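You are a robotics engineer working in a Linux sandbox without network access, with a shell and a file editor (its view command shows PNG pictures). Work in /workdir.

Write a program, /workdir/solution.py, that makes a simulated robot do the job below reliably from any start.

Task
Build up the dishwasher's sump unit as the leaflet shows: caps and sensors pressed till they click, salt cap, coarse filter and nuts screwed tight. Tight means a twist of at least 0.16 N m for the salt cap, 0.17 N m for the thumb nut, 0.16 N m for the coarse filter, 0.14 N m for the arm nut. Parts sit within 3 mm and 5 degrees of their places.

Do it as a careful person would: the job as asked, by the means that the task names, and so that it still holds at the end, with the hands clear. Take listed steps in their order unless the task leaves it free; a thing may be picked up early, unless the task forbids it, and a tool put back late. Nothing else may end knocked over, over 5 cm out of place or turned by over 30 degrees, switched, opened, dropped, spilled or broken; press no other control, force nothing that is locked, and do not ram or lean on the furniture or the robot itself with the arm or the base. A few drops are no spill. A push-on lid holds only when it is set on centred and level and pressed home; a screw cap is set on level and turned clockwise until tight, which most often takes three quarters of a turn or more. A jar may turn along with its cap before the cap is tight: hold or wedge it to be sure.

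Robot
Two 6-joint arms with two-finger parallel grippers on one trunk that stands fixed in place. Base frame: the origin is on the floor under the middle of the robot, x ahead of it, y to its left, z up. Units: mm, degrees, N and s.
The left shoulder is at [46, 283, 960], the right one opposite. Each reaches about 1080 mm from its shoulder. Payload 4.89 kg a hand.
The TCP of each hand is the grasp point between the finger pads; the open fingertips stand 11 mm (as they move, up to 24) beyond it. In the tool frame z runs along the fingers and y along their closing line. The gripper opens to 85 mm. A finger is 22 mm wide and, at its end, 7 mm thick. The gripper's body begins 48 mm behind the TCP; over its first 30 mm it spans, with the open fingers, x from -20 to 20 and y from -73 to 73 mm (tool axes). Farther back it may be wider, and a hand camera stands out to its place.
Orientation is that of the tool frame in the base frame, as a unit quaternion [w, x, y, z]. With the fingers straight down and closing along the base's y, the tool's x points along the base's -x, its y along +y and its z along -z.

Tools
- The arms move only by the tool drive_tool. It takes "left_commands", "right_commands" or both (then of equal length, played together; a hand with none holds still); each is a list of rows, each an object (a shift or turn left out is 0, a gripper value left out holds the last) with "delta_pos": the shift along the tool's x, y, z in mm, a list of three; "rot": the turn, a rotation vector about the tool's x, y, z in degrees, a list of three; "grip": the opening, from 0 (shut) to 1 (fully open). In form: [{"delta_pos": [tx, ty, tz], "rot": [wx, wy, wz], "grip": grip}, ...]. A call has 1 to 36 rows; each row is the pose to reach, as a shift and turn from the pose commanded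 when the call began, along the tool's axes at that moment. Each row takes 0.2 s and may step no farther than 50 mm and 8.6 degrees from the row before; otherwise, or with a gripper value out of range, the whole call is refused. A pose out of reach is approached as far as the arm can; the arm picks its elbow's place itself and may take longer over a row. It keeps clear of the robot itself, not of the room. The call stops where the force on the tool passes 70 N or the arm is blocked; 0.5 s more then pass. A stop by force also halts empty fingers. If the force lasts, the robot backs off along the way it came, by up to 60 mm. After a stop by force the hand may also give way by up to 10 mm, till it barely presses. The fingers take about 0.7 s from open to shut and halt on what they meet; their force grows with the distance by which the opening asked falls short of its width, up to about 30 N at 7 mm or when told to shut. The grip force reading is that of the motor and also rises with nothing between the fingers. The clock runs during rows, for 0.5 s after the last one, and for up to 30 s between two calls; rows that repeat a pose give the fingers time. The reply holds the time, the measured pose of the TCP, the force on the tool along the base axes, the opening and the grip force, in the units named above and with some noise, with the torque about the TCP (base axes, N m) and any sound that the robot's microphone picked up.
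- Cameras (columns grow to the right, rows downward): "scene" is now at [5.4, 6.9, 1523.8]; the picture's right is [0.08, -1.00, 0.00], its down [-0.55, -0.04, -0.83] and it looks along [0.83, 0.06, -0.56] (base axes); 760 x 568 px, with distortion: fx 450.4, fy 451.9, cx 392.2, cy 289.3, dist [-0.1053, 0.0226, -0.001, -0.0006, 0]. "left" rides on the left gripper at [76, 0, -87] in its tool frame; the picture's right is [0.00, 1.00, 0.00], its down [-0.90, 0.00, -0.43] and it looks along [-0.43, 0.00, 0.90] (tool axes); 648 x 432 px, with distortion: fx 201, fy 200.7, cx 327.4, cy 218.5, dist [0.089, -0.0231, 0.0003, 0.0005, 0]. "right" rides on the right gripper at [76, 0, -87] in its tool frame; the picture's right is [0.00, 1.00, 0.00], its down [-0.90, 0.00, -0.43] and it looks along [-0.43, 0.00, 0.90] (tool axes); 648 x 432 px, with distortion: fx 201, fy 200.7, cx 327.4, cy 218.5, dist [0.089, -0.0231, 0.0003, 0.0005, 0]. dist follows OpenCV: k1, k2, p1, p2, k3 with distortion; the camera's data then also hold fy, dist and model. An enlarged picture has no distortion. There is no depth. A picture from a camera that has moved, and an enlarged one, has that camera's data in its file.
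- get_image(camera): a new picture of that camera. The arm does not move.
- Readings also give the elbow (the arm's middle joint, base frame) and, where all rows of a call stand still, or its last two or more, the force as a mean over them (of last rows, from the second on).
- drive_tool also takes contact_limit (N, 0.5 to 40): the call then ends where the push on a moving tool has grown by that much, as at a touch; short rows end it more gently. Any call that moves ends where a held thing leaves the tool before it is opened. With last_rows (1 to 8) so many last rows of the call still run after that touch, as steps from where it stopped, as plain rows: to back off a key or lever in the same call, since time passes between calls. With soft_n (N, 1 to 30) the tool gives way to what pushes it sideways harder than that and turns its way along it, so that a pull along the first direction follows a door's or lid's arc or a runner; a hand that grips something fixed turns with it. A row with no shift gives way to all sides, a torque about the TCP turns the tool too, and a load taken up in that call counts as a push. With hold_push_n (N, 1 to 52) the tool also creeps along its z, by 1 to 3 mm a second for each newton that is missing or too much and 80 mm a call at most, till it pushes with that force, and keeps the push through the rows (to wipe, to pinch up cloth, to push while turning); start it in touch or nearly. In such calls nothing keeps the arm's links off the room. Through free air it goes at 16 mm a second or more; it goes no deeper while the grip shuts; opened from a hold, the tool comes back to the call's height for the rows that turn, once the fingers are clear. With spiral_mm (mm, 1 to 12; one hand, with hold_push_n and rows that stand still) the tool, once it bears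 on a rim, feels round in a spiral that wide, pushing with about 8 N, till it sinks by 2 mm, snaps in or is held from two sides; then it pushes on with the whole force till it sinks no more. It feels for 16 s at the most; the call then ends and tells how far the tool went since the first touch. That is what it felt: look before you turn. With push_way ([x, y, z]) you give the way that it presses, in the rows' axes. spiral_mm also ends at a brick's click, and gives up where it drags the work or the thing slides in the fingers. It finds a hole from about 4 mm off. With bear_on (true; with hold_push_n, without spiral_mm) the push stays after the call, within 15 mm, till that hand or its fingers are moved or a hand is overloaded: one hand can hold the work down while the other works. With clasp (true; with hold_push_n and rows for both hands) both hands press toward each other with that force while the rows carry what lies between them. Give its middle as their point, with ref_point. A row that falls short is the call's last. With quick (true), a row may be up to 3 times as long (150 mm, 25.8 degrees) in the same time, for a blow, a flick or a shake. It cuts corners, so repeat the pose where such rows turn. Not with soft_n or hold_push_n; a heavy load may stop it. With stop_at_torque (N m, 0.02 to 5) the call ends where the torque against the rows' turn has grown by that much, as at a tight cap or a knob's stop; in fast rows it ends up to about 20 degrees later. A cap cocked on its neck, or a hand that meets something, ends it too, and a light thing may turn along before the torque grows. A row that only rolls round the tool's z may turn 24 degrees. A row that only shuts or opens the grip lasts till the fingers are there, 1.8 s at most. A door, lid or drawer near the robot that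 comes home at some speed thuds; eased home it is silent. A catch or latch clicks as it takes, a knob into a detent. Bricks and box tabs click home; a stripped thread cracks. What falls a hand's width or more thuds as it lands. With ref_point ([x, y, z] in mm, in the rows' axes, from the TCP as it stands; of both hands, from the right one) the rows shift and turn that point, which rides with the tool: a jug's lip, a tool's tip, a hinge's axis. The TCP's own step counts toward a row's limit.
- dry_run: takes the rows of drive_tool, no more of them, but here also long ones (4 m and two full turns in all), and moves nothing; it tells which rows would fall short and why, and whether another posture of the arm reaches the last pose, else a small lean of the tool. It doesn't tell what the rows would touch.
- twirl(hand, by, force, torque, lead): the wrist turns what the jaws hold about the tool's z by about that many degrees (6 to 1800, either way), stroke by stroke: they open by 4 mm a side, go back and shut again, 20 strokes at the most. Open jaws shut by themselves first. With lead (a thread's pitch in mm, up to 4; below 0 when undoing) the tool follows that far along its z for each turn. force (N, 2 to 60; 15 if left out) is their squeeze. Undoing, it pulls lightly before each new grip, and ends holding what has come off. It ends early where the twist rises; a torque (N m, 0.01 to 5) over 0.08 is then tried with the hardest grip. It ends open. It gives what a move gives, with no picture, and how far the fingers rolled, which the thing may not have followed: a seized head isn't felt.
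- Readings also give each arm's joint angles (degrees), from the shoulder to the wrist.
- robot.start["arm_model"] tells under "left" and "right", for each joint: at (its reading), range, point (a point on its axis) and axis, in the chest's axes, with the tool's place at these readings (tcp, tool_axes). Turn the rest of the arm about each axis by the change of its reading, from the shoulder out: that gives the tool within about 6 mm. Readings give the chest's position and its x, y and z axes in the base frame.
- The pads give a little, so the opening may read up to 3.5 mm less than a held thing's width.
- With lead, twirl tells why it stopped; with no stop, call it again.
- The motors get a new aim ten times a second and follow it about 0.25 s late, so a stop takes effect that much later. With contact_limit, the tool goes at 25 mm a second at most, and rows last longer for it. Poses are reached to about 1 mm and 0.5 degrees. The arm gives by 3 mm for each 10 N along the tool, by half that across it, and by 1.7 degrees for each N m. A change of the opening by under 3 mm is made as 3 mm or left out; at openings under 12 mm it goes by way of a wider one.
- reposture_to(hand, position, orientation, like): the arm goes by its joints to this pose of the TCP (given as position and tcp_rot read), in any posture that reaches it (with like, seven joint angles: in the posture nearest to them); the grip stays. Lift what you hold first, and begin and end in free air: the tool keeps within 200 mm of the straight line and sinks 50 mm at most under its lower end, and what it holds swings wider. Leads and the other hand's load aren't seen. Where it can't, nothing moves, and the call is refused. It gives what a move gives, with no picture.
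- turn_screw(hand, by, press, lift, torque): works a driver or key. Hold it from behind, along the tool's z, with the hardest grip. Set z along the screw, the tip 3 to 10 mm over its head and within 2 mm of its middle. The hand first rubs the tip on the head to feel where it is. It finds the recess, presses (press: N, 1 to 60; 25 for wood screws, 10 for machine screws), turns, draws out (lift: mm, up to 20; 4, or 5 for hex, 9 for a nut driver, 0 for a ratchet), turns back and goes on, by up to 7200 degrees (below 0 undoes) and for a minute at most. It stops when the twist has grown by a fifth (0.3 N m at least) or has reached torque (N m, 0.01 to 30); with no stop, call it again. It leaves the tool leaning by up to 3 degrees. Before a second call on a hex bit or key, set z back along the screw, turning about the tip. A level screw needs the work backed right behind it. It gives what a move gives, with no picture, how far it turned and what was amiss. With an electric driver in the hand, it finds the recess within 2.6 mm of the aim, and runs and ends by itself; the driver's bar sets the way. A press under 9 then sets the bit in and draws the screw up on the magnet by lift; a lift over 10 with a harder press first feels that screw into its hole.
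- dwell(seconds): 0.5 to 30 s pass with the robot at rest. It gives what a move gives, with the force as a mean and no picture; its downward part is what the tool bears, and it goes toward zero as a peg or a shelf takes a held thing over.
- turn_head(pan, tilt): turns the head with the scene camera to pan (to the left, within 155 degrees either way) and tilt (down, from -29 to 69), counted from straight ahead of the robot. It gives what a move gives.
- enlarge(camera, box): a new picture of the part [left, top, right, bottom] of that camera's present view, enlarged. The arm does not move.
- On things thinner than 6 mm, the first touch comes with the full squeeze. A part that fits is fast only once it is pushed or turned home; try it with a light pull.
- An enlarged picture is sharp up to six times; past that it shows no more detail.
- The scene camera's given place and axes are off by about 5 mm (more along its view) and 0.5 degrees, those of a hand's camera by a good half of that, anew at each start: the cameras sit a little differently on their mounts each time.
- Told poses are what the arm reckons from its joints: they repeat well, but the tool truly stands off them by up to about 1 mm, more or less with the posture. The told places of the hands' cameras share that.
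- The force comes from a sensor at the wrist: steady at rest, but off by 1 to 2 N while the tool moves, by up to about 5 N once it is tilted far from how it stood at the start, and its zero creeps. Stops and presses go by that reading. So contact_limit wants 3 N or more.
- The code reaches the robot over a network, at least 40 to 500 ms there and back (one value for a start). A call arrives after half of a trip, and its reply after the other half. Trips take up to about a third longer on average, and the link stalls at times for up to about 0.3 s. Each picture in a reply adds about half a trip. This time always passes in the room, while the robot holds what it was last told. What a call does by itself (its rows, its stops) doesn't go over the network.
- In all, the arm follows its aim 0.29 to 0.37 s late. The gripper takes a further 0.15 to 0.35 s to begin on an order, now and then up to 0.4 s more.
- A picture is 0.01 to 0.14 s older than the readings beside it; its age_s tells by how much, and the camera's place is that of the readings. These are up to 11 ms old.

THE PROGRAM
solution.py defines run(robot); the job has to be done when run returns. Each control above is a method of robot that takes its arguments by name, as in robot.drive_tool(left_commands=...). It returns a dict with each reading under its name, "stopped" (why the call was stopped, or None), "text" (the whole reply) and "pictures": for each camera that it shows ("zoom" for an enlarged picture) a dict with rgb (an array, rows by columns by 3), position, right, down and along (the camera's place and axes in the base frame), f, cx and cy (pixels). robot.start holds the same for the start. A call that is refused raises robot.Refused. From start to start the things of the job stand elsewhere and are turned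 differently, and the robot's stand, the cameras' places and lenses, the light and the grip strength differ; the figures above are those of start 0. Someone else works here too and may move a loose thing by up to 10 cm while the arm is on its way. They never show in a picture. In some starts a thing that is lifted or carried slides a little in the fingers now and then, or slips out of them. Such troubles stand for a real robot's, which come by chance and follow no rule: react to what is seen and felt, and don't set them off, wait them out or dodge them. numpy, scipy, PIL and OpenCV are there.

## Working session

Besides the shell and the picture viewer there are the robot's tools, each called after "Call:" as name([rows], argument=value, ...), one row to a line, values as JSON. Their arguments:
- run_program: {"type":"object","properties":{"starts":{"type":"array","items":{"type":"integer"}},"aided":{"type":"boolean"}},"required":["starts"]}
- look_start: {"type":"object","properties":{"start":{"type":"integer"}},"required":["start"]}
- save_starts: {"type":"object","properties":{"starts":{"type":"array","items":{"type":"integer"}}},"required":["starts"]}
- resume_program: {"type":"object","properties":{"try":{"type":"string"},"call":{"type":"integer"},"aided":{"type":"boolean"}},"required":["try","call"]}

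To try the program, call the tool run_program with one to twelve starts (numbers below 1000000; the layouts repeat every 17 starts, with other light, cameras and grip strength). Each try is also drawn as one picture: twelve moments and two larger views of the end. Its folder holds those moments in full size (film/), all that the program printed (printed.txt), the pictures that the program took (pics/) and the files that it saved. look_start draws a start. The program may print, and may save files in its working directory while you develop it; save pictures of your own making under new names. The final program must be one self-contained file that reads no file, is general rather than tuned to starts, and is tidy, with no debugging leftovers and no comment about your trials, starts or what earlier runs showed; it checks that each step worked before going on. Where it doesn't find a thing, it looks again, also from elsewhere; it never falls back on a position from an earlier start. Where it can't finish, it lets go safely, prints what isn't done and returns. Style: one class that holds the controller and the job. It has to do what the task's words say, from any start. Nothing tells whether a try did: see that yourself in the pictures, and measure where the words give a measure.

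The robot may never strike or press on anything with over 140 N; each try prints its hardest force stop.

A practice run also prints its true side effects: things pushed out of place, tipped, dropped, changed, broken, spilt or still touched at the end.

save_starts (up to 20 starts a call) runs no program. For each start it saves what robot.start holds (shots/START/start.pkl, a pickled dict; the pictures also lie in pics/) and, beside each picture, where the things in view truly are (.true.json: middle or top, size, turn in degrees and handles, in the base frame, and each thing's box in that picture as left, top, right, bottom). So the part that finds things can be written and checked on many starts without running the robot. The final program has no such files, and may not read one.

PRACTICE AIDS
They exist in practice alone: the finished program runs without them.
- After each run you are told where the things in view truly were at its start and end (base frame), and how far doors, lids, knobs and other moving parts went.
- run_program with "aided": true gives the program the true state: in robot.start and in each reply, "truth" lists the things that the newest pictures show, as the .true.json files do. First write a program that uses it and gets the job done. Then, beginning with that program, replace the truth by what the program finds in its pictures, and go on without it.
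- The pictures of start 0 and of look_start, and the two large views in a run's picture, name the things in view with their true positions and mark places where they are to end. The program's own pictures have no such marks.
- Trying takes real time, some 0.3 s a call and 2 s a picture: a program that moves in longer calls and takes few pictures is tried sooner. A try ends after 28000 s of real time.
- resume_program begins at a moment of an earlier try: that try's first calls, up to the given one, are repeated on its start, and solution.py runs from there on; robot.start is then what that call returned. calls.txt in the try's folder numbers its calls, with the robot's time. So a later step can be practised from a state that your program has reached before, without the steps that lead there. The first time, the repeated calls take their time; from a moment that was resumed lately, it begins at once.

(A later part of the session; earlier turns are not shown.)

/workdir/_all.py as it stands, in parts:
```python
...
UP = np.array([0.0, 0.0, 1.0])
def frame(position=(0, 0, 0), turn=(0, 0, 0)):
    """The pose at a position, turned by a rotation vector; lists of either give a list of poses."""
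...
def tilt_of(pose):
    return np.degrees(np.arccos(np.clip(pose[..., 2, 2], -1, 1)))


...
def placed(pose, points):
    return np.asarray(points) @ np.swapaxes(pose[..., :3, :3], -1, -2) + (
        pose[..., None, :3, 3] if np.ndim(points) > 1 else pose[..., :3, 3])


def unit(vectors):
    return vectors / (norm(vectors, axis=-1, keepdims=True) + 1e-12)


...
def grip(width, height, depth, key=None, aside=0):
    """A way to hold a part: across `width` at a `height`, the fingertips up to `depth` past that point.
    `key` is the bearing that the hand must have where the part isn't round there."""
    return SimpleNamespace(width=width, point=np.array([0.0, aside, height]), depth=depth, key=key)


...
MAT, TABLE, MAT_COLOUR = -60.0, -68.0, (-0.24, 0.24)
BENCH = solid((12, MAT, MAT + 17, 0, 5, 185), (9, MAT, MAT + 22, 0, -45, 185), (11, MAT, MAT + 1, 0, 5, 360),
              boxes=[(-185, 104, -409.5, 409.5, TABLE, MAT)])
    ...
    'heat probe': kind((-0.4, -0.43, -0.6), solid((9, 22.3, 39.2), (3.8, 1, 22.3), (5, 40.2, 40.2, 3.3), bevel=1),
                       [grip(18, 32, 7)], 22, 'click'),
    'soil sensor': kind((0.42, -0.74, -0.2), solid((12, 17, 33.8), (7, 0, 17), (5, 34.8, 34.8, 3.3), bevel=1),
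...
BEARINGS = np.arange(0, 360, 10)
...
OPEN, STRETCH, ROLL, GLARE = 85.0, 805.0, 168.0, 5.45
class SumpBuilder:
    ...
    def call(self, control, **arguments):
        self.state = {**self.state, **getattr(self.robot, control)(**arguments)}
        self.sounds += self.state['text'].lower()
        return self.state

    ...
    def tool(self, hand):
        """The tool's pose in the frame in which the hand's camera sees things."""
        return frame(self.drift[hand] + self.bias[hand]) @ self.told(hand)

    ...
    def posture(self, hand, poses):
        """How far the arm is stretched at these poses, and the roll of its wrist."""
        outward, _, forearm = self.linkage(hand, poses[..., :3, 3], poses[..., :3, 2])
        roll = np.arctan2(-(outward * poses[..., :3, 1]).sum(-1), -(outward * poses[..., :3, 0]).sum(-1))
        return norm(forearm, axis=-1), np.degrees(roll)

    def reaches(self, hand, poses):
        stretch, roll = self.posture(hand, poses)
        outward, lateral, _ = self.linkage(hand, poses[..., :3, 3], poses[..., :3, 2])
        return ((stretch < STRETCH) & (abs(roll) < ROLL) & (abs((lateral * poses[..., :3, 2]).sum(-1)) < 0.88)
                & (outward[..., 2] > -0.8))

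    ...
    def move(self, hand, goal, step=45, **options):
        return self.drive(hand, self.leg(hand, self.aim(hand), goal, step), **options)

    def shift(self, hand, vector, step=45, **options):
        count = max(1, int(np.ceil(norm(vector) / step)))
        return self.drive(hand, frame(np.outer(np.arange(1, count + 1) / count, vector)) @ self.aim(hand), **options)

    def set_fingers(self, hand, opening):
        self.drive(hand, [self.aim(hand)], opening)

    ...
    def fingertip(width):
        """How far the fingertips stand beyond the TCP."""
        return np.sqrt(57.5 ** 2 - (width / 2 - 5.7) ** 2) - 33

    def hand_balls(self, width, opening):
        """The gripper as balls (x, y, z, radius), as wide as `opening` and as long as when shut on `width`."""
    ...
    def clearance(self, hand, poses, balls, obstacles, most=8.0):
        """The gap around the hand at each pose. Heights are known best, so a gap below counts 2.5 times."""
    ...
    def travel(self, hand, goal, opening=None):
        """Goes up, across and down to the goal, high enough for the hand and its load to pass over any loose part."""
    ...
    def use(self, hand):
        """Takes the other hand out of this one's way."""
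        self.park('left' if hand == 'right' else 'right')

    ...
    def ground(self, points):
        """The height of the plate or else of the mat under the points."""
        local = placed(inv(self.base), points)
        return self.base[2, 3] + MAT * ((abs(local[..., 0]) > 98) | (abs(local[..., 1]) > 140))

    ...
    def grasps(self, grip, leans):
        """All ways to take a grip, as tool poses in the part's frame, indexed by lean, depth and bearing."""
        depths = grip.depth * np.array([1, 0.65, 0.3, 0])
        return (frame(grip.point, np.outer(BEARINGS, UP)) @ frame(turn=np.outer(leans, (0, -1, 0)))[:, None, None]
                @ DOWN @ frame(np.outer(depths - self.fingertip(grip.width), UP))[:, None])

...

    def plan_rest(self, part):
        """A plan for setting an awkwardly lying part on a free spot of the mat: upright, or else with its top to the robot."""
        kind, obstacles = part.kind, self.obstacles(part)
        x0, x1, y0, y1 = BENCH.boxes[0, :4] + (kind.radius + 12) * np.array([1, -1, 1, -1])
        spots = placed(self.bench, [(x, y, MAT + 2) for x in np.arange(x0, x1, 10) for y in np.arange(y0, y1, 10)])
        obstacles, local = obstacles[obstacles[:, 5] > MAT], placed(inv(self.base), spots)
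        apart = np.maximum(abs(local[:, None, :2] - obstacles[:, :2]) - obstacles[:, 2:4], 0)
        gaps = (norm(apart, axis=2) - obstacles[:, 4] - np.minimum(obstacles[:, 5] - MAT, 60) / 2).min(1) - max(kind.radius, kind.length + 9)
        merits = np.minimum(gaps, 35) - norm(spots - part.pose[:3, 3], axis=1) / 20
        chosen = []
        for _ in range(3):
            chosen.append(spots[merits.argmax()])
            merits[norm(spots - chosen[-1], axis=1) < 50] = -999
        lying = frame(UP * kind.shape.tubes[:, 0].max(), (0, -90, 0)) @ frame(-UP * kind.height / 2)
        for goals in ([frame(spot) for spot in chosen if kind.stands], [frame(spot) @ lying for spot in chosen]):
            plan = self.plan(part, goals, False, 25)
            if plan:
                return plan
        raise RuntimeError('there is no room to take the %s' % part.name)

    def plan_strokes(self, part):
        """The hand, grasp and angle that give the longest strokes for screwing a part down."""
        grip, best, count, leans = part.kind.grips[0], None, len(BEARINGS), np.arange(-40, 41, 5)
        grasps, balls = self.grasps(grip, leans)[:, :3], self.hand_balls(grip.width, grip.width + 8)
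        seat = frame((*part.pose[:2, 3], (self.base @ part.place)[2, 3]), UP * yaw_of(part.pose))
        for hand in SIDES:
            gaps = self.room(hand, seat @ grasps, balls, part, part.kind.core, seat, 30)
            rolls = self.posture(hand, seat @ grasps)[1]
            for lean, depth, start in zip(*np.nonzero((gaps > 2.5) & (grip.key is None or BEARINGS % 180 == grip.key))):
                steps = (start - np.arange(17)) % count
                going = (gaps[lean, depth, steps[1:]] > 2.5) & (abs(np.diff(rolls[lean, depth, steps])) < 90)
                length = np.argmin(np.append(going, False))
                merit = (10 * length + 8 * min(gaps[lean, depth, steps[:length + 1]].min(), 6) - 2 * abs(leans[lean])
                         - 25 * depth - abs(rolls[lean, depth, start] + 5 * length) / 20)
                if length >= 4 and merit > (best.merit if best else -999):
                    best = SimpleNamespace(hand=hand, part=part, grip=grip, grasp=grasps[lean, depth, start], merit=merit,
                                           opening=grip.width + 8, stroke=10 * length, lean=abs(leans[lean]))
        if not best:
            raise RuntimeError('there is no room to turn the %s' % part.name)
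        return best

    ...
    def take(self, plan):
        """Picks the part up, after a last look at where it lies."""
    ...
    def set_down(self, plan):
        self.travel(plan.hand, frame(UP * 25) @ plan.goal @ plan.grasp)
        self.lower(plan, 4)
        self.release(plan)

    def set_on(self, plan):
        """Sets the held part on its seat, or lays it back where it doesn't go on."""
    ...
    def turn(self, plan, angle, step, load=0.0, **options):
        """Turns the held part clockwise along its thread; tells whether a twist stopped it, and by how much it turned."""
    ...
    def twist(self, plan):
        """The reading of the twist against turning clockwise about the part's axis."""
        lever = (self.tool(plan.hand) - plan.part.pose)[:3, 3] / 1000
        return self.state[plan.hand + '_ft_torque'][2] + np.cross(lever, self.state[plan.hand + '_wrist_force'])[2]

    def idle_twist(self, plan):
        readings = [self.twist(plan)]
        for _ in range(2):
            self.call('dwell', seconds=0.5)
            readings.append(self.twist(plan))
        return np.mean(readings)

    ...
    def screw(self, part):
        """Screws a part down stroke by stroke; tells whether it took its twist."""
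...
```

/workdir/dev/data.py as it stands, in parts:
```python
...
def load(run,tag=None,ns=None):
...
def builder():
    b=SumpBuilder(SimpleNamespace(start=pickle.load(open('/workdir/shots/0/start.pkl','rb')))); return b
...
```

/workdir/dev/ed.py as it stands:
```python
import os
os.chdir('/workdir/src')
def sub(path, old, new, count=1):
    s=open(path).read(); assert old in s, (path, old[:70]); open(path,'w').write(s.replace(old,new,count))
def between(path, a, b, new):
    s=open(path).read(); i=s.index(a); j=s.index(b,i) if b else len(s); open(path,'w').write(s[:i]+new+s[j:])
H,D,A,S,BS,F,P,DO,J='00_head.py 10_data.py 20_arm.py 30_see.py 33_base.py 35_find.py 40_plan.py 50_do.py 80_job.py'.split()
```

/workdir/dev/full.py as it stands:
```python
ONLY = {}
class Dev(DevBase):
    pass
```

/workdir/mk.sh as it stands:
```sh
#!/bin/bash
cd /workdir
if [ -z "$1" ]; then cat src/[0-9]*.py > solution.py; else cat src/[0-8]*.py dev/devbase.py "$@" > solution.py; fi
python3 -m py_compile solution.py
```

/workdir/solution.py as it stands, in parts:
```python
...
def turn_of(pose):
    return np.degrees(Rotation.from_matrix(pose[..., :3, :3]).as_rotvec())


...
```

View /tmp/m.png

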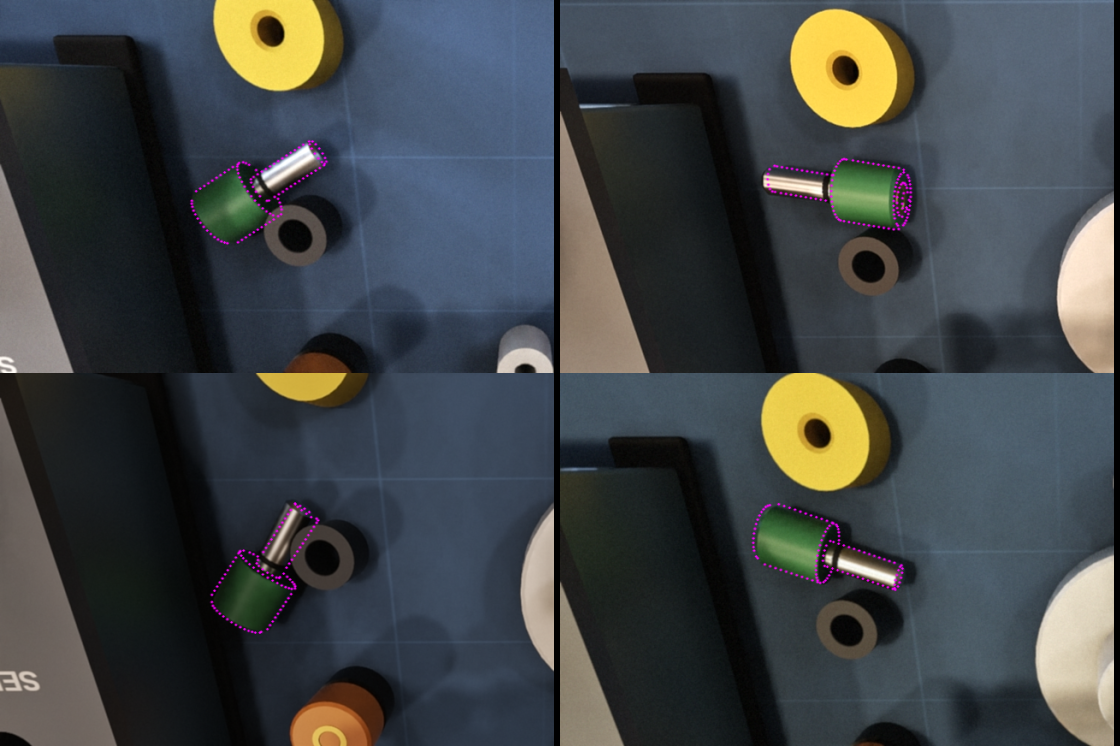

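```bash
cd /workdir && python3 - <<'E'
exec(open('/workdir/dev/ed.py').read())
sub(D,"[grip(18, 32, 7)], 22, 'click')","[grip(18, 32, 7), grip(7.6, 5, 4)], 22, 'click')")
between(P,"    def plan_rest(","    def plan_strokes(",'''    def elbow_room(self, part, points, spread=0.0):
        """How far points on the mat lie from all that stands there but the part, less `spread` times its height."""
        obstacles, local = self.obstacles(part), placed(inv(self.base), points)
        obstacles = obstacles[obstacles[:, 5] > MAT]
        apart = norm(np.maximum(abs(local[..., None, :2] - obstacles[:, :2]) - obstacles[:, 2:4], 0), axis=-1)
        return (apart - obstacles[:, 4] - spread * np.minimum(obstacles[:, 5] - MAT, 60)).min(-1)

    def plan_rest(self, part):
        """A plan for setting an awkwardly lying part on a free spot of the mat: upright, or else with its top to the robot."""
        kind, chosen = part.kind, []
        x0, x1, y0, y1 = BENCH.boxes[0, :4] + (kind.radius + 12) * np.array([1, -1, 1, -1])
        spots = placed(self.bench, [(x, y, MAT + 2) for x in np.arange(x0, x1, 10) for y in np.arange(y0, y1, 10)])
        gaps = self.elbow_room(part, spots, 0.5) - max(kind.radius, kind.length + 9)
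        merits = np.minimum(gaps, 35) - norm(spots - part.pose[:3, 3], axis=1) / 20
        for _ in range(3):
            chosen.append(spots[merits.argmax()])
            merits[norm(spots - chosen[-1], axis=1) < 50] = -999
        lying = frame(UP * kind.shape.tubes[:, 0].max(), (0, -90, 0)) @ frame(-UP * kind.height / 2)
        return ((kind.stands and self.plan(part, frame(chosen), False, 25))
                or self.plan(part, frame(chosen) @ lying, False, 25))

    def plan_push(self, part):
        """The hand, and the first and last pose, for pushing a wedged part toward free space with the shut fingertips."""
        kind, best, leans = part.kind, None, np.arange(-30, 31, 10)
        hull, middle = placed(part.pose, self.hull(kind.shape, 4)), placed(part.pose, kind.middle)
        hand, balls = 'left' if middle[1] > 0 else 'right', self.hand_balls(0, 0)
        for bearing, aside, way in product(range(len(BEARINGS)), (0, -7, 7), (1, -1)):
            poses = frame((*middle[:2], self.ground(middle))) @ self.grasps(grip(0, 6, 0), leans)[:, 0, bearing]
            ahead = way * poses[0, :3, 1]
            across = np.cross(UP, ahead)
            met = hull[abs((hull - middle) @ across - aside) < 13]
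            line = frame(aside * across + np.outer(((met - middle) @ ahead).min() + np.arange(-16, 35, 10), ahead))
            rooms = self.elbow_room(part, hull + np.outer((12, 24, 40), ahead)[:, None]).min(1)
            gaps = self.clearance(hand, (line @ poses[:, None]).reshape(-1, 4, 4), balls, self.obstacles(part))
            gaps = gaps.reshape(len(leans), -1).min(1) * self.reaches(hand, poses)
            merits = np.where(gaps > 2, np.minimum(gaps, 5), -99) + min(rooms[0], 0) * 3 + min(rooms[-1], 25) / 3
            merits -= abs(aside) / 4 + abs(leans) / 20 + abs(self.posture(hand, poses)[1]) / 200
            if merits.max() > (best.merit if best else -10):
                best = SimpleNamespace(hand=hand, merit=merits.max(), poses=line[[0, -1]] @ poses[merits.argmax()])
        if not best:
            raise RuntimeError('there is no room to take the %s' % part.name)
        return best

''')
E
cat > /tmp/a.py <<'E'
import sys; sys.path.insert(0,'/workdir/dev')
from data import *
def lying(c,deg):
    a=np.array([np.cos(np.radians(deg)),np.sin(np.radians(deg)),0]); return frame(np.array([*c,-51])-20*a,np.cross(UP,a)*90)
cases=[('013_start0',None),('014_start2',None),('014_start4',None),('014_start10',None),('013_start0',lying((-59,168),-71)),('013_start0',lying((-59,168),19)),('013_start0',lying((-81,174),94)),('013_start0',lying((-81,174),-86)),('013_start0',lying((-82,168),0)),('013_start0',lying((-82,168),180))]
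for r,pose in cases:
    b=builder(); b.base=b.bench=load(r,'survey')[0].base
    for p,(n,q) in zip(b.parts,pickle.load(open(f'/tmp/found_{r}.pkl','rb'))): p.pose=q
    for p in b.parts[:4]: p.pose=b.base@p.place; p.on_seat=True
    p=b.parts[4]
    if pose is not None: p.pose=b.base@pose
    s=''
    for tries in range(3):
        plan=b.plan(p,[b.base@p.place],False,32); direct=bool(plan); plan=plan or b.plan_rest(p)
        if not plan: break
        s+=f"{'' if direct else 'R'}{plan.hand[0]}{180-tilt_of(plan.grasp):.0f}{'*' if plan.grip is not p.kind.grips[0] else ''}:{plan.merit:.0f} tip{placed(plan.grasp,(0,0,b.fingertip(18)))[2]:.0f} take{180-tilt_of(p.pose@plan.grasp):.0f} "
        if direct: break
        if tries==0: p0=p.pose
        p.pose=frame(-2*UP)@plan.goal
    if 'R' in s: p.pose=p0
    t=time.time()
    try: q=b.plan_push(p); L=inv(b.base)@q.poses; s+=f'| push {q.merit:.1f} {placed(L,(0,0,b.fingertip(0))).round().tolist()} lean{180-tilt_of(L[0]):.0f} {time.time()-t:.0f}s'
    except RuntimeError: s+='| NOPUSH'
    print(r,placed(inv(b.base)@p.pose,(0,0,31)).round(),s,flush=True)
E
python3 /tmp/a.py
```

```text
013_start0 [-52. 166. -51.] | push 2.0 [[-25.0, 158.0, -54.0], [-75.0, 158.0, -54.0]] lean10 2s
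014_start2 [-64. 186. -51.] Rl70*:2 tip5 take19 l60:2 tip32 take30 | push 2.1 [[-57.0, 213.0, -54.0], [-82.0, 170.0, -54.0]] lean20 2s
014_start4 [-33. 159. -51.] | push -9.1 [[-69.0, 159.0, -54.0], [-19.0, 159.0, -54.0]] lean10 2s
014_start10 [-69. 171. -50.] Rl80:-5 tip32 take19 l50:4 tip32 take40 | push 5.6 [[-45.0, 160.0, -54.0], [-94.0, 168.0, -54.0]] lean10 2s
013_start0 [-55. 158. -51.] | push 2.2 [[-28.0, 157.0, -54.0], [-78.0, 157.0, -54.0]] lean10 2s
013_start0 [-49. 172. -51.] Rl90*:3 tip5 take19 l50:4 tip32 take40 | NOPUSH
013_start0 [-82. 185. -51.] l50:-3 tip32 take40 | push 8.4 [[-57.0, 163.0, -54.0], [-101.0, 188.0, -54.0]] lean10 2s
013_start0 [-80. 163. -51.] Rl90*:6 tip5 take6 l50:4 tip32 take40 | push 7.4 [[-52.0, 160.0, -54.0], [-99.0, 177.0, -54.0]] lean10 2s
013_start0 [-71. 168. -51.] Rl90:1 tip32 take20 l50:4 tip32 take40 | push 8.8 [[-46.0, 159.0, -54.0], [-93.0, 176.0, -54.0]] lean10 2s
013_start0 [-93. 168. -51.] l60:-5 tip32 take31 | push 8.9 [[-48.0, 160.0, -54.0], [-97.0, 169.0, -54.0]] lean10 2s
```

```bash
cd /workdir && python3 - <<'E'
exec(open('/workdir/dev/ed.py').read())
between(P,"    def plan_push(","    def plan_strokes(",'''    def plan_push(self, part):
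        """A plan for dragging a wedged part toward free space with one finger; the other keeps it from rolling away."""
        kind, best, leans, opening = part.kind, None, np.arange(-30, 31, 5), min(part.kind.height + 20, OPEN)
        hull, middle = placed(part.pose, self.hull(kind.shape, 4)), placed(part.pose, kind.middle)
        hand, balls = 'left' if middle[1] > 0 else 'right', self.hand_balls(opening, opening)
        grasps = frame((*middle[:2], self.ground(middle))) @ self.grasps(grip(opening, 0, 0), leans)[:, 0]
        grasps = np.vstack([frame(UP * height) @ grasps for height in (5, 8.5)])
        for bearing, aside, way in product(range(len(BEARINGS)), (0, -3, 3, -8, 8), (1, -1)):
            poses, ahead = grasps[:, bearing], way * grasps[0, bearing, :3, 1]
            across = np.cross(UP, ahead)
            rear = ((hull - middle) @ ahead)[abs((hull - middle) @ across - aside) < 14].min()
            line = frame(aside * across + np.outer(rear + opening / 2 + np.arange(-4, 45, 12), ahead))
            rooms = self.elbow_room(part, hull + np.outer((12, 24, 44), ahead)[:, None]).min(1)
            if rooms[0] > -4:
                gaps = self.clearance(hand, (line @ poses[:, None]).reshape(-1, 4, 4), balls, self.obstacles(part))
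                gaps = gaps.reshape(len(poses), -1).min(1) * self.reaches(hand, poses)
                merits = np.where(gaps > 1.5, np.minimum(gaps, 5), -99) + min(rooms[0], 0) + min(rooms[-1], 25) / 3
                merits -= abs(aside) / 4 + abs(self.posture(hand, poses)[1]) / 200 + (180 - tilt_of(poses)) / 20
                merits[len(leans):] -= 1
                if merits.max() > (best.merit if best else -10):
                    best = SimpleNamespace(hand=hand, opening=opening, merit=merits.max(), poses=line[[0, -1]] @ poses[merits.argmax()])
        if not best:
            raise RuntimeError('there is no room to take the %s' % part.name)
        return best

''')
sub(DO,'''        if plan:
            self.take(plan)
            self.set_on(plan)
        else:
            plan = self.plan_rest(part)
            self.take(plan)
            self.set_down(plan)
''','''        if plan and (plan.merit > 0 or tilt_of(part.pose) < 5):
            self.take(plan)
            self.set_on(plan)
        elif plan := self.plan_rest(part):
            self.take(plan)
            self.set_down(plan)
        else:
            self.drag(part, self.plan_push(part))

    def drag(self, part, plan):
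        first, last = plan.poses
        self.use(plan.hand)
        self.travel(plan.hand, frame(UP * 50) @ first, plan.opening)
        if not self.move(plan.hand, first, 4, contact_limit=6):
            self.move(plan.hand, last, 3, contact_limit=5)
            self.call('dwell', seconds=1.5)
            part.pose = frame((self.tool(plan.hand) - first)[:3, 3] * (1, 1, 0)) @ part.pose
            self.shift(plan.hand, 2 * unit((first - last)[:3, 3]))
        self.shift(plan.hand, UP * 50, 10)
''')
E
sed -i 's/b.fingertip(0)/b.fingertip(q.opening)/' /tmp/a.py; python3 /tmp/a.py | sed 's/.*| //'
```

```text
push 4.1 [[-69.0, 163.0, -52.0], [-114.0, 179.0, -52.0]] lean25 3s
NOPUSH
push 2.2 [[-48.0, 156.0, -52.0], [-96.0, 156.0, -52.0]] lean10 3s
push 10.2 [[-83.0, 179.0, -55.0], [-125.0, 203.0, -55.0]] lean5 4s
push 3.9 [[-68.0, 165.0, -51.0], [-113.0, 181.0, -51.0]] lean15 4s
NOPUSH
push 12.3 [[-91.0, 194.0, -55.0], [-128.0, 224.0, -55.0]] lean0 4s
push 10.3 [[-92.0, 172.0, -52.0], [-133.0, 196.0, -52.0]] lean20 4s
push 10.6 [[-84.0, 176.0, -51.0], [-126.0, 200.0, -51.0]] lean15 4s
push 11.0 [[-91.0, 167.0, -52.0], [-136.0, 183.0, -52.0]] lean20 4s
```

```bash
cd /workdir && cat > dev/mock.py <<'E'
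# smoke test of the action code: vision stubbed, poses from /tmp/found_RUN.pkl
import sys,os,json,pickle,glob
sys.path.insert(0,'/workdir')
start=int(sys.argv[1]); d=f'/tmp/mock/000_start{start}'; os.system(f'rm -rf {d}'); os.makedirs(d); os.chdir(d)
import solution as S
from solution import np,frame,Rotation,norm,inv,turn_of
run=os.path.basename(glob.glob(f'/workdir/runs/01[34]_start{start}')[0])
BASE=pickle.load(open(sorted(glob.glob(f'/workdir/runs/{run}/v/*.pkl'))[-1],'rb'))['base']
class Mock:
    class Refused(Exception): pass
    def __init__(s):
        s.start=pickle.load(open(f'/workdir/shots/{start%17}/start.pkl','rb')); s.st=dict(s.start); s.T={}; s.want=20
        for h in S.SIDES:
            w,x,y,z=s.st[h+'_tcp_rot']; s.T[h]=frame(s.st[h+'_position'],Rotation.from_quat([x,y,z,w]).as_rotvec(degrees=True))
    def out(s,dt=1):
        s.st=dict(s.st,time=s.st['time']+dt,text='snap',stopped=None)
        for h,T in s.T.items():
            q=Rotation.from_matrix(T[:3,:3]).as_quat(); s.st[h+'_position']=T[:3,3].round(1).tolist(); s.st[h+'_tcp_rot']=q[[3,0,1,2]].round(3).tolist()
        return s.st
    def drive_tool(s,**k):
        for h in S.SIDES:
            rows=k.get(h+'_commands')
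            if rows is None: continue
            json.dumps(k); assert 1<=len(rows)<=36; last=np.eye(4); n=len(rows)
            for i,r in enumerate(rows):
                P=frame(r.get('delta_pos',(0,0,0)),r.get('rot',(0,0,0))); D=inv(last)@P
                assert norm(D[:3,3])<=50 and norm(turn_of(D))<=(25.8 if k.get('quick') else 8.6),(i,D[:3,3],turn_of(D)); last=P
                if 'grip' in r: s.st[h+'_width']=r['grip']*85 or s.want; s.st[h+'_ft_torque']=[0,0,.3*(r['grip']==0)]
            s.T[h]=s.T[h]@last
        return s.out(n*.2+.9)
    def turn_head(s,**k): return s.out()
    def dwell(s,**k): return s.out()
    def enlarge(s,camera,box):
        assert camera=='scene' or box[0]>=0 and box[1]>=0 and box[2]<=648 and box[3]<=432; C=s.T.get(camera,np.eye(4))@S.CAMERA; z=648/(box[2]-box[0])
        s.out(.5); r=dict(text='',stopped=None); r['pictures']={'zoom':dict(rgb=np.zeros((43,64,3),np.uint8),position=C[:3,3],right=C[:3,0],down=C[:3,1],along=C[:3,2],f=201*z,cx=(327-box[0])*z,cy=(218-box[1])*z)}; return r
m=Mock(); B=S.SumpBuilder
def fb(s): s.base=s.bench=BASE; s.grey={h:np.zeros(3) for h in S.SIDES}
def fp(s):
    for p,(n,q) in zip(s.parts,pickle.load(open(f'/tmp/found_{run}.pkl','rb'))): p.pose=q
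B.find_base=fb; B.find_parts=fp; B.fit=lambda s,v,sh,p,*a,**k:(p,.8)
def st(s,v,part,pose,*a):
    if S.tilt_of(pose)<5: pose=pose.copy(); pose[2,3]=s.base[2,3]-60
    return S.SimpleNamespace(pose=pose,score=.8,weight=1,name=part.name)
B.settle=st; B.guess=lambda *a:[]
take=B.take; ps=B.plan_strokes
def t(s,plan): m.want=plan.grip.width; take(s,plan)
def p2(s,part): m.want=part.kind.grips[0].width; return ps(s,part)
B.take=t; B.plan_strokes=p2
S.run(m); t=open('log.txt').read(); print(start,'sim time',m.st['time'],t[t.find('Traceback'):][-900:] if 'Traceback' in t else 'ok')
E
./mk.sh dev/full.py && export OMP_NUM_THREADS=1 && (python3 dev/mock.py 0 & python3 dev/mock.py 6; wait); grep MISHAP /tmp/mock/*/log.txt | head
```

```text
Giving up: the salt cap could not be fitted.
Not done: salt cap, diverter disc, diverter cover, thumb nut, thumb nut, fine filter, steel screen, coarse filter, bearing ring, spray arm, arm nut.
6 sim time 1233.099999999998 ok
Giving up: the salt cap could not be fitted.
Not done: salt cap, diverter disc, diverter cover, thumb nut, thumb nut, fine filter, steel screen, coarse filter, bearing ring, spray arm, arm nut.
0 sim time 1476.6999999999953 ok
```

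```bash
cd /workdir && grep '^\*' /tmp/mock/000_start6/log.txt | sed -n '/= 6 salt/,$p' | head -14 | cut -c1-200
```

```text
* ===== 6 salt cap call 155 t 220
* inspect salt cap v54-55 [ 100.4 -286.8  -60. ] t0.0 y-0 -> [ 100.4 -286.8  -60. ] t0.0 y-0 s0.80/0.80 cpu0
* plan right grip48 open58 lean20 merit9.1 tipz6.7 take20 put20 goal [ 62. -35.   1.] t0.0 y20 
* lower 4 -4.0 
* check salt cap v60 0.0 [ 62. -35.   1.] t0.0 y20 
* plan_strokes left grip48 open56 lean5 merit190.2 tipz4.0 stroke160 
* tighten 0.15 4 grip0.1 [ 0  0  0 30]
* tighten 0.15 4 grip0.1 [ 0  0  0 30]
* tighten 0.15 4 grip0.1 [ 0  0  0 30]
* tighten 0.15 4 grip0.1 [ 0  0  0 30]
* tighten 0.15 4 grip0.1 [ 0  0  0 30]
* tighten 0.15 4 grip0.1 [ 0  0  0 30]
* screw False after 0.00 
* check salt cap v61 0.0 [ 62. -35.   1.] t0.0 y-140 
```

```bash
cd /workdir && python3 - <<'E'
exec(open('/workdir/dev/ed.py').read())
between(DO,"        idle, readings, turned = self.idle_twist","    def screw(",'''        idle, readings, turned, most = self.idle_twist(plan), [0], 0, 0
        self.set_fingers(plan.hand, 0)
        while turned < min(plan.stroke - 4, 60) and most < plan.part.kind.twist + 0.09 and (turned < 18 or most > 0.07):
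            turned += max(self.turn(plan, 4, 4)[1], 2)
            readings.append(self.twist(plan) - idle)
            most = max(most, np.mean(readings[-2:]))
        return most, turned

''')
E
./mk.sh dev/full.py && export OMP_NUM_THREADS=1 && (python3 dev/mock.py 0 & python3 dev/mock.py 6; wait); grep MISHAP /tmp/mock/*/log.txt | head
```

```text
The sump unit is built.
6 sim time 770.1000000000012 ok
The sump unit is built.
0 sim time 833.4000000000018 ok
```

Call:
run_program(starts=[11,0,4,9])

```text
start 11: the program ran to its end; ended at 1318 s after 681 calls; force stops 0; side effects: none; picture: runs/015_start11/film.png
truly, at the start (base frame, mm): check valve middle [840.0, -168.0, 760.0], turned -126.0 degrees; float middle [686.0, 234.0, 757.0], turned -134.0 degrees; diverter disc middle [666.0, 305.0, 755.0], turned 102.0 degrees; diverter cover middle [795.0, 325.0, 789.0], turned -90.0 degrees; fine filter middle [750.0, -150.0, 777.0], turned -90.0 degrees; steel screen middle [662.0, -264.0, 754.0], turned -14.0 degrees; bearing ring middle [896.0, 432.0, 752.0], turned -116.0 degrees; spray arm middle [675.0, 50.0, 756.0], turned -90.0 degrees; valve cap middle [688.0, -137.0, 757.0], turned 22.0 degrees; soil sensor middle [835.0, 235.0, 765.0], turned -90.0 degrees; heat probe middle [785.0, 235.0, 768.0], turned -90.0 degrees; float dome middle [917.0, 287.0, 764.0], turned -124.0 degrees; salt cap middle [805.0, -281.0, 758.0], turned 111.0 degrees; thumb nut middle [813.0, 399.0, 755.0], turned 142.0 degrees; thumb nut middle [809.0, 453.0, 755.0], turned -115.0 degrees; coarse filter middle [910.0, -284.0, 778.0], turned -143.0 degrees
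truly, at the end (base frame, mm): check valve middle [891.0, -59.0, 806.0], turned -117.0 degrees; float middle [763.0, 159.0, 817.0], turned -144.0 degrees; diverter disc middle [841.0, 91.0, 815.0], turned 91.0 degrees; diverter cover middle [842.0, 91.0, 849.0], turned -91.0 degrees; fine filter middle [793.0, -13.0, 789.0], turned -81.0 degrees; steel screen middle [792.0, -12.0, 814.0], turned 5.0 degrees; bearing ring middle [841.0, 92.0, 860.0], turned -137.0 degrees; spray arm middle [842.0, 92.0, 872.0], turned -90.0 degrees; valve cap middle [891.0, -59.0, 818.0], turned 32.0 degrees; soil sensor middle [828.0, 161.0, 809.0], turned -100.0 degrees; heat probe middle [890.0, 161.0, 806.0], turned -110.0 degrees; float dome middle [764.0, 160.0, 825.0], turned -135.0 degrees; salt cap middle [891.0, 14.0, 818.0], turned -44.0 degrees; thumb nut middle [792.0, 91.0, 835.0], turned 96.0 degrees; thumb nut middle [892.0, 91.0, 835.0], turned -159.0 degrees; coarse filter middle [793.0, -13.0, 811.0], turned 21.0 degrees
The sump unit is built.

start 0: the program ran to its end; ended at 1898 s after 957 calls; force stops 0; side effects: none; picture: runs/015_start0/film.png
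truly, at the start (base frame, mm): check valve middle [950.0, -180.0, 760.0], turned -40.0 degrees; float middle [782.0, 187.0, 757.0], turned -90.0 degrees; diverter disc middle [751.0, 320.0, 755.0], turned 35.0 degrees; diverter cover middle [929.0, 253.0, 789.0], turned -90.0 degrees; fine filter middle [785.0, -223.0, 777.0], turned -10.0 degrees; steel screen middle [762.0, -367.0, 754.0], turned 17.0 degrees; bearing ring middle [684.0, 399.0, 749.0], turned -21.0 degrees; spray arm middle [725.0, 0.0, 756.0], turned -90.0 degrees; valve cap middle [725.0, -185.0, 757.0], turned -90.0 degrees; soil sensor middle [885.0, 185.0, 765.0], turned -90.0 degrees; heat probe middle [822.0, 175.0, 757.0], turned 30.0 degrees; float dome middle [720.0, 200.0, 764.0], turned -90.0 degrees; salt cap middle [932.0, -369.0, 758.0], turned -48.0 degrees; thumb nut middle [824.0, 420.0, 750.0], turned -169.0 degrees; thumb nut middle [819.0, 371.0, 755.0], turned -173.0 degrees; coarse filter middle [964.0, -281.0, 778.0], turned 127.0 degrees
truly, at the end (base frame, mm): float middle [814.0, 109.0, 817.0], turned -70.0 degrees; diverter disc middle [892.0, 41.0, 815.0], turned 90.0 degrees; diverter cover middle [892.0, 40.0, 849.0], turned -91.0 degrees; fine filter middle [843.0, -63.0, 789.0], turned 10.0 degrees; steel screen middle [842.0, -63.0, 814.0], turned 46.0 degrees; bearing ring middle [892.0, 40.0, 860.0], turned -33.0 degrees; spray arm middle [892.0, 41.0, 872.0], turned -90.0 degrees; valve cap middle [941.0, -110.0, 818.0], turned -91.0 degrees; soil sensor middle [878.0, 111.0, 809.0], turned -90.0 degrees; heat probe middle [940.0, 111.0, 806.0], turned 109.0 degrees; float dome middle [814.0, 109.0, 825.0], turned -90.0 degrees; salt cap middle [941.0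, -37.0, 818.0], turned 71.0 degrees; thumb nut middle [842.0, 41.0, 835.0], turned -126.0 degrees; thumb nut middle [942.0, 40.0, 835.0], turned -15.0 degrees; coarse filter middle [843.0, -63.0, 811.0], turned 24.0 degrees; arm nut middle [892.0, 40.0, 888.0], turned 160.0 degrees
The sump unit is built.

start 4: the program ran to its end; ended at 1828 s after 893 calls; force stops 0; side effects: none; picture: runs/015_start4/film.png
truly, at the start (base frame, mm): check valve middle [696.0, -235.0, 760.0], turned -4.0 degrees; float middle [732.0, 137.0, 757.0], turned -90.0 degrees; diverter disc middle [650.0, 227.0, 755.0], turned -104.0 degrees; diverter cover middle [795.0, 225.0, 789.0], turned -90.0 degrees; fine filter middle [750.0, -250.0, 777.0], turned -90.0 degrees; steel screen middle [658.0, -389.0, 754.0], turned 174.0 degrees; bearing ring middle [726.0, 317.0, 752.0], turned 105.0 degrees; spray arm middle [675.0, -50.0, 756.0], turned -90.0 degrees; valve cap middle [907.0, -257.0, 757.0], turned -144.0 degrees; soil sensor middle [835.0, 135.0, 765.0], turned -90.0 degrees; heat probe middle [787.0, 116.0, 757.0], turned 140.0 degrees; float dome middle [670.0, 150.0, 764.0], turned -90.0 degrees; salt cap middle [861.0, -467.0, 756.0], turned -105.0 degrees; thumb nut middle [852.0, 296.0, 755.0], turned 67.0 degrees; thumb nut middle [900.0, 329.0, 755.0], turned 52.0 degrees; coarse filter middle [850.0, -331.0, 778.0], turned 178.0 degrees
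truly, at the end (base frame, mm): check valve middle [892.0, -159.0, 806.0], turned 5.0 degrees; float middle [766.0, 59.0, 817.0], turned -80.0 degrees; diverter disc middle [843.0, -9.0, 815.0], turned -90.0 degrees; diverter cover middle [843.0, -9.0, 849.0], turned -90.0 degrees; fine filter middle [794.0, -113.0, 789.0], turned -80.0 degrees; steel screen middle [794.0, -112.0, 814.0], turned -166.0 degrees; bearing ring middle [843.0, -10.0, 860.0], turned -155.0 degrees; spray arm middle [843.0, -10.0, 872.0], turned 90.0 degrees; valve cap middle [892.0, -159.0, 818.0], turned -142.0 degrees; soil sensor middle [829.0, 61.0, 809.0], turned -100.0 degrees; heat probe middle [891.0, 61.0, 806.0], turned 91.0 degrees; float dome middle [765.0, 59.0, 825.0], turned -100.0 degrees; salt cap middle [893.0, -86.0, 818.0], turned -179.0 degrees; thumb nut middle [793.0, -9.0, 835.0], turned 30.0 degrees; thumb nut middle [893.0, -9.0, 835.0], turned 8.0 degrees; coarse filter middle [794.0, -113.0, 811.0], turned 13.0 degrees
With the valve cap: the right hand stopped short: stopped in row 5 (right hand): the held thing left the tool; the commanded pose is now the measured one.
The sump unit is built.

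start 9: the program ran to its end; ended at 1624 s after 864 calls; force stops 0; side effects: none; picture: runs/015_start9/film.png
truly, at the start (base frame, mm): check valve middle [830.0, -35.0, 760.0], turned -90.0 degrees; float middle [915.0, 337.0, 757.0], turned 38.0 degrees; diverter disc middle [908.0, 456.0, 755.0], turned -128.0 degrees; diverter cover middle [795.0, 425.0, 789.0], turned -90.0 degrees; fine filter middle [914.0, -54.0, 777.0], turned 57.0 degrees; steel screen middle [680.0, -203.0, 754.0], turned 37.0 degrees; bearing ring middle [767.0, 512.0, 752.0], turned -41.0 degrees; spray arm middle [675.0, 150.0, 756.0], turned -90.0 degrees; valve cap middle [675.0, -35.0, 757.0], turned -90.0 degrees; soil sensor middle [835.0, 335.0, 765.0], turned -90.0 degrees; heat probe middle [785.0, 335.0, 768.0], turned -90.0 degrees; float dome middle [699.0, 353.0, 764.0], turned 99.0 degrees; salt cap middle [825.0, -171.0, 758.0], turned -22.0 degrees; thumb nut middle [717.0, 500.0, 755.0], turned 117.0 degrees; thumb nut middle [725.0, 570.0, 749.0], turned -92.0 degrees; coarse filter middle [903.0, -315.0, 765.0], turned -16.0 degrees
truly, at the end (base frame, mm): check valve middle [892.0, 42.0, 806.0], turned -121.0 degrees; float middle [764.0, 260.0, 817.0], turned -3.0 degrees; diverter disc middle [842.0, 192.0, 815.0], turned -90.0 degrees; diverter cover middle [842.0, 192.0, 849.0], turned -90.0 degrees; fine filter middle [794.0, 89.0, 789.0], turned 66.0 degrees; steel screen middle [794.0, 89.0, 814.0], turned 67.0 degrees; bearing ring middle [842.0, 192.0, 860.0], turned -71.0 degrees; spray arm middle [842.0, 192.0, 872.0], turned -90.0 degrees; valve cap middle [892.0, 42.0, 818.0], turned -80.0 degrees; soil sensor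 middle [828.0, 262.0, 809.0], turned -90.0 degrees; heat probe middle [890.0, 262.0, 806.0], turned -100.0 degrees; float dome middle [764.0, 260.0, 825.0], turned 89.0 degrees; salt cap middle [892.0, 115.0, 818.0], turned -176.0 degrees; thumb nut middle [892.0, 192.0, 835.0], turned 67.0 degrees; thumb nut middle [792.0, 192.0, 835.0], turned 143.0 degrees; coarse filter middle [794.0, 88.0, 811.0], turned -84.0 degrees
The sump unit is built.
```

```bash
cd /workdir && cp solution.py /tmp/sol_015.py; grep '^\*' runs/015_start11/log.txt | cut -c1-210 | sed 's/  */ /g'
```

```text
* adjust left 0.85 [829.1 50.6 808.5] yaw-0.0 
* adjust right 0.86 [831.5 48.6 806.2] yaw-0.2 
* survey 0 v18-29 ['float', 'check valve', 'float dome', 'valve cap', 'heat probe']
* candidates nut:87 dome:83 disc:82 nut:75 ring:75 arm:74 nut:74 float:68 cap:65 filter:65 cap:64 probe:63 cover:63 valve:57 sensor:57 filter:55 screen:41 cpu9
* inspect steel screen v31-33 [-169. -312.9 -60. ] t0.0 y0 -> [-168.2 -313.6 -60. ] t0.0 y0 s0.46/0.46 cpu4
* candidates 
* parts 
* ===== 0 float call 54 t 87
* inspect float v35-36 [-144.2 184.1 -60. ] t0.0 y0 -> [-143.8 184. -60. ] t0.0 y0 s0.89/0.87 cpu0
* plan left grip28 open38 lean0 merit11.3 tipz7.5 take0 put0 goal [-66. 110. 0.] t0.0 y-10 
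* lower 4 -0.5 
* check float v41 -1.0 [-65.9 109.7 -1.3] t0.0 y-10 
* ===== 1 check valve call 76 t 123
* inspect check valve v43-44 [ 9.4 -217.4 -60. ] t0.0 y-0 -> [ 10. -217.5 -60. ] t0.0 y-0 s0.92/0.92 cpu0
* plan right grip20 open30 lean10 merit9.6 tipz18.3 take10 put10 goal [ 62. -108. -14.] t0.0 y10 
* lower 4 0.1 
* check check valve v49 -0.3 [ 62.1 -108.2 -14.1] t0.0 y10 
* ===== 2 float dome call 98 t 157
* inspect float dome v51-52 [ 85.3 237.3 -60. ] t0.0 y0 -> [ 85.7 237.4 -60. ] t0.0 y0 s0.92/0.91 cpu0
* plan left grip43 open53 lean0 merit12.0 tipz12.0 take0 put0 goal [-66. 110. 0.] t0.0 y-10 
* lower 4 1.6 
* check float dome v57 1.2 [-66.3 110.1 0.9] t0.0 y-10 
* ! 124 heard: snap | force@12
* press True 
* check float dome v58 0.1 [-65.9 110.1 0. ] t0.0 y-10 
* ===== 3 valve cap call 127 t 204
* inspect valve cap v60-61 [-142.6 -186. -60. ] t0.0 y0 -> [-142.3 -186.3 -60. ] t0.0 y0 s0.85/0.84 cpu0
* plan right grip35 open45 lean10 merit11.1 tipz4.1 take10 put10 goal [ 62. -108. 0.] t0.0 y10 
* lower 4 1.2 
* check valve cap v66 1.5 [ 61.8 -107.9 1.6] t0.0 y10 
* ! 153 heard: snap
* press True 
* check valve cap v67 0.2 [ 61.7 -108.2 0.3] t0.0 y10 
* ===== 4 heat probe call 156 t 250
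* inspect heat probe v69-70 [-46.2 184.5 -60. ] t0.0 y0 -> [-45.8 184.8 -60. ] t0.0 y0 s0.78/0.78 cpu0
* plan left grip18 open28 lean0 merit12.0 tipz25.0 take0 put0 goal [ 60. 112. -22.] t0.0 y-20 
* lower 4 3.5 
* lower 8 0.7 
* check heat probe v75 1.0 [ 60.1 111.8 -20.6] t0.0 y-20 
* ! 184 heard: snap | force@12
* press True 
* check heat probe v76 -0.1 [ 60. 112. -22.1] t0.0 y-20 
* ===== 5 soil sensor call 187 t 300
* inspect soil sensor v78-79 [ 4.5 184.8 -60. ] t0.0 y0 -> [ 5.1 185. -60. ] t0.0 y0 s0.87/0.87 cpu0
* plan left grip24 open34 lean0 merit12.0 tipz19.5 take0 put0 goal [ -2. 112. -17.] t0.0 y-10 
* lower 4 5.3 
* lower 8 1.2 
* check soil sensor v84 1.2 [ -2.1 112. -16.1] t0.0 y-10 
* ! 212 heard: snap | force@12
* press True 
* check soil sensor v85 0.3 [ -2. 112. -16.8] t0.0 y-10 
* ===== 6 salt cap call 215 t 341
* inspect salt cap v87-88 [ -26.1 -330.6 -60. ] t0.0 y0 -> [ -25.2 -331. -60. ] t0.0 y0 s0.83/0.82 cpu0
* plan right grip48 open58 lean10 merit10.7 tipz4.1 take10 put10 goal [ 62. -35. 1.] t0.0 y20 
* lower 4 4.7 
* check salt cap v93 5.0 [ 62.1 -35.2 6. ] t0.0 y20 
* plan_strokes left grip48 open56 lean15 merit141.7 tipz4.2 stroke130 
* tighten 0.26 16 grip40.4 [ 1 2 1 21 21 26 30]
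* screw True after 0.00 
* check salt cap v94 -0.8 [ 61.9 -35.1 0.3] t0.0 y5 
* ===== 7 diverter disc call 261 t 447
* inspect diverter disc v96-97 [-164.9 254.1 -60. ] t0.0 y13 -> [-164.5 254.2 -60. ] t0.0 y13 s0.92/0.92 cpu0
* plan left grip16 open26 lean0 merit11.0 tipz7.2 take0 put0 goal [12. 42. 0.] t0.0 y0 
* lower 4 0.4 
* check diverter disc v102 -0.1 [11.9 41.8 -0.1] t0.0 y1 
* ===== 8 diverter cover call 281 t 475
* inspect diverter cover v104-105 [-35.9 274.7 -60. ] t0.0 y0 -> [-35.6 274.6 -60. ] t0.0 y0 s0.67/0.66 cpu0
* plan left grip28 open38 lean0 merit12.0 tipz26.0 take0 put0 goal [12. 42. 0.] t0.0 y-0 
* lower 4 0.3 
* check diverter cover v110 0.0 [12.1 41.9 -0. ] t0.0 y-0 
* ===== 9 thumb nut call 303 t 508
* inspect thumb nut v112-113 [-21.9 402.7 -60. ] t0.0 y0 -> [-21.5 402.7 -60. ] t0.0 y0 s0.84/0.84 cpu0
* plan left grip24 open34 lean0 merit11.5 tipz3.5 take0 put0 goal [62. 42. 20.] t0.0 y-20 
* lower 4 6.3 
* check thumb nut v118 5.9 [62. 42. 25.9] t0.0 y-20 
* plan_strokes left grip24 open32 lean0 merit137.3 tipz3.5 stroke120 
* tighten 0.31 27 grip40.4 [ 1 1 1 7 9 12 17 22 25 39]
* screw True after 0.00 
* check thumb nut v119 -0.2 [62. 41.9 19.8] t0.0 y-47 
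* ===== 10 thumb nut call 392 t 716
* inspect thumb nut v121-122 [-17.8 348.5 -60. ] t0.0 y0 -> [-17.3 348.9 -60. ] t0.0 y0 s0.86/0.85 cpu0
* plan left grip24 open34 lean0 merit12.0 tipz3.5 take0 put0 goal [-38. 42. 20.] t0.0 y-20 
* lower 4 5.8 
* check thumb nut v127 6.1 [-38. 42. 26.] t0.0 y-20 
* plan_strokes left grip24 open32 lean10 merit157.3 tipz3.6 stroke140 
* tighten 0.29 23 grip40.9 [ 1 1 2 15 20 18 26 29 32]
* screw True after 0.00 
* check thumb nut v128 -0.1 [-38. 41.8 19.9] t0.0 y-44 
* ===== 11 fine filter call 474 t 920
* inspect fine filter v130-131 [ -80.1 -199.3 -60. ] t0.0 y0 -> [ -79.5 -199.6 -60. ] t0.0 y0 s0.66/0.65 cpu0
* plan right grip50 open60 lean0 merit11.0 tipz50.8 take0 put0 goal [-36. -62. -48.] t0.0 y10 
* lower 4 45.1 
* lower 8 -0.1 
* check fine filter v136 -0.1 [-36.2 -62. -48. ] t0.0 y10 
* ===== 12 steel screen call 499 t 961
* inspect steel screen v138-140 [-166.4 -313.5 -60. ] t0.0 y0 -> [-166.5 -313.5 -60. ] t0.0 y0 s0.47/0.46 cpu5
* plan right grip58 open68 lean0 merit11.0 tipz5.3 take0 put0 goal [-36. -62. 0.] t0.0 y20 
* lower 4 -0.0 
* check steel screen v145 -0.1 [-36.2 -61.6 -0.1] t0.0 y20 
* ===== 13 coarse filter call 521 t 996
* inspect coarse filter v147-148 [ 81.2 -332.9 -60. ] t0.0 y37 -> [ 81.8 -333. -60. ] t0.0 y38 s0.70/0.70 cpu0
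* plan right grip12 open22 lean0 merit10.4 tipz47.8 take0 put0 goal [-36. -62. -27.] t0.0 y20 
* lower 4 4.7 
* check coarse filter v153 5.1 [-35.9 -62.2 -21.9] t0.0 y20 
* plan_strokes right grip12 open20 lean0 merit190.0 tipz45.5 stroke160 
* plan_strokes right grip12 open20 lean0 merit189.0 tipz45.5 stroke160 
* tighten 0.28 19 grip41.1 [-1 -2 -1 15 21 22 25 29]
* screw True after 0.00 
* check coarse filter v154 2.1 [-36.1 -62.1 -24.9] t0.0 y-159 
* ===== 14 bearing ring call 563 t 1063
* inspect bearing ring v156-157 [ 64. 383.1 -60. ] t0.0 y0 -> [ 64.5 383.2 -60. ] t0.0 y0 s0.95/0.95 cpu0
* plan left grip30 open40 lean0 merit11.0 tipz2.6 take0 put0 goal [12. 42. 47.5] t0.0 y-20 
* lower 4 0.1 
* check bearing ring v162 0.1 [12.3 42.3 47.6] t0.0 y-20 
* ===== 15 spray arm call 586 t 1100
* inspect spray arm v164-165 [-154.3 0.5 -60. ] t0.0 y0 -> [-154.3 -0.2 -60. ] t0.0 y0 s0.80/0.78 cpu0
* plan left grip35 open45 lean0 merit7.0 tipz3.9 take0 put0 goal [12. 42. 55.5] t0.0 y-0 
* lower 4 -0.4 
* check spray arm v170 -0.5 [12.2 42.4 55. ] t0.0 y-0 
* ===== 16 arm nut call 607 t 1133
* inspect arm nut v172-173 [-123.4 364.9 -60. ] t0.0 y0 -> [-123.3 365.2 -60. ] t0.0 y0 s0.88/0.88 cpu0
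* plan left grip28 open38 lean0 merit12.0 tipz3.0 take0 put0 goal [12. 42. 72.] t0.0 y-20 
* lower 4 7.0 
* check arm nut v178 6.9 [12.4 42.1 78.9] t0.0 y-20 
* plan_strokes left grip28 open36 lean0 merit204.3 tipz3.0 stroke160 
* tighten 0.24 11 grip40.9 [-1 1 0 19 23 26]
* screw True after 0.00 
* check arm nut v179 -0.3 [12.3 42. 71.6] t0.0 y-31 
* end t 1318 undone 0
```

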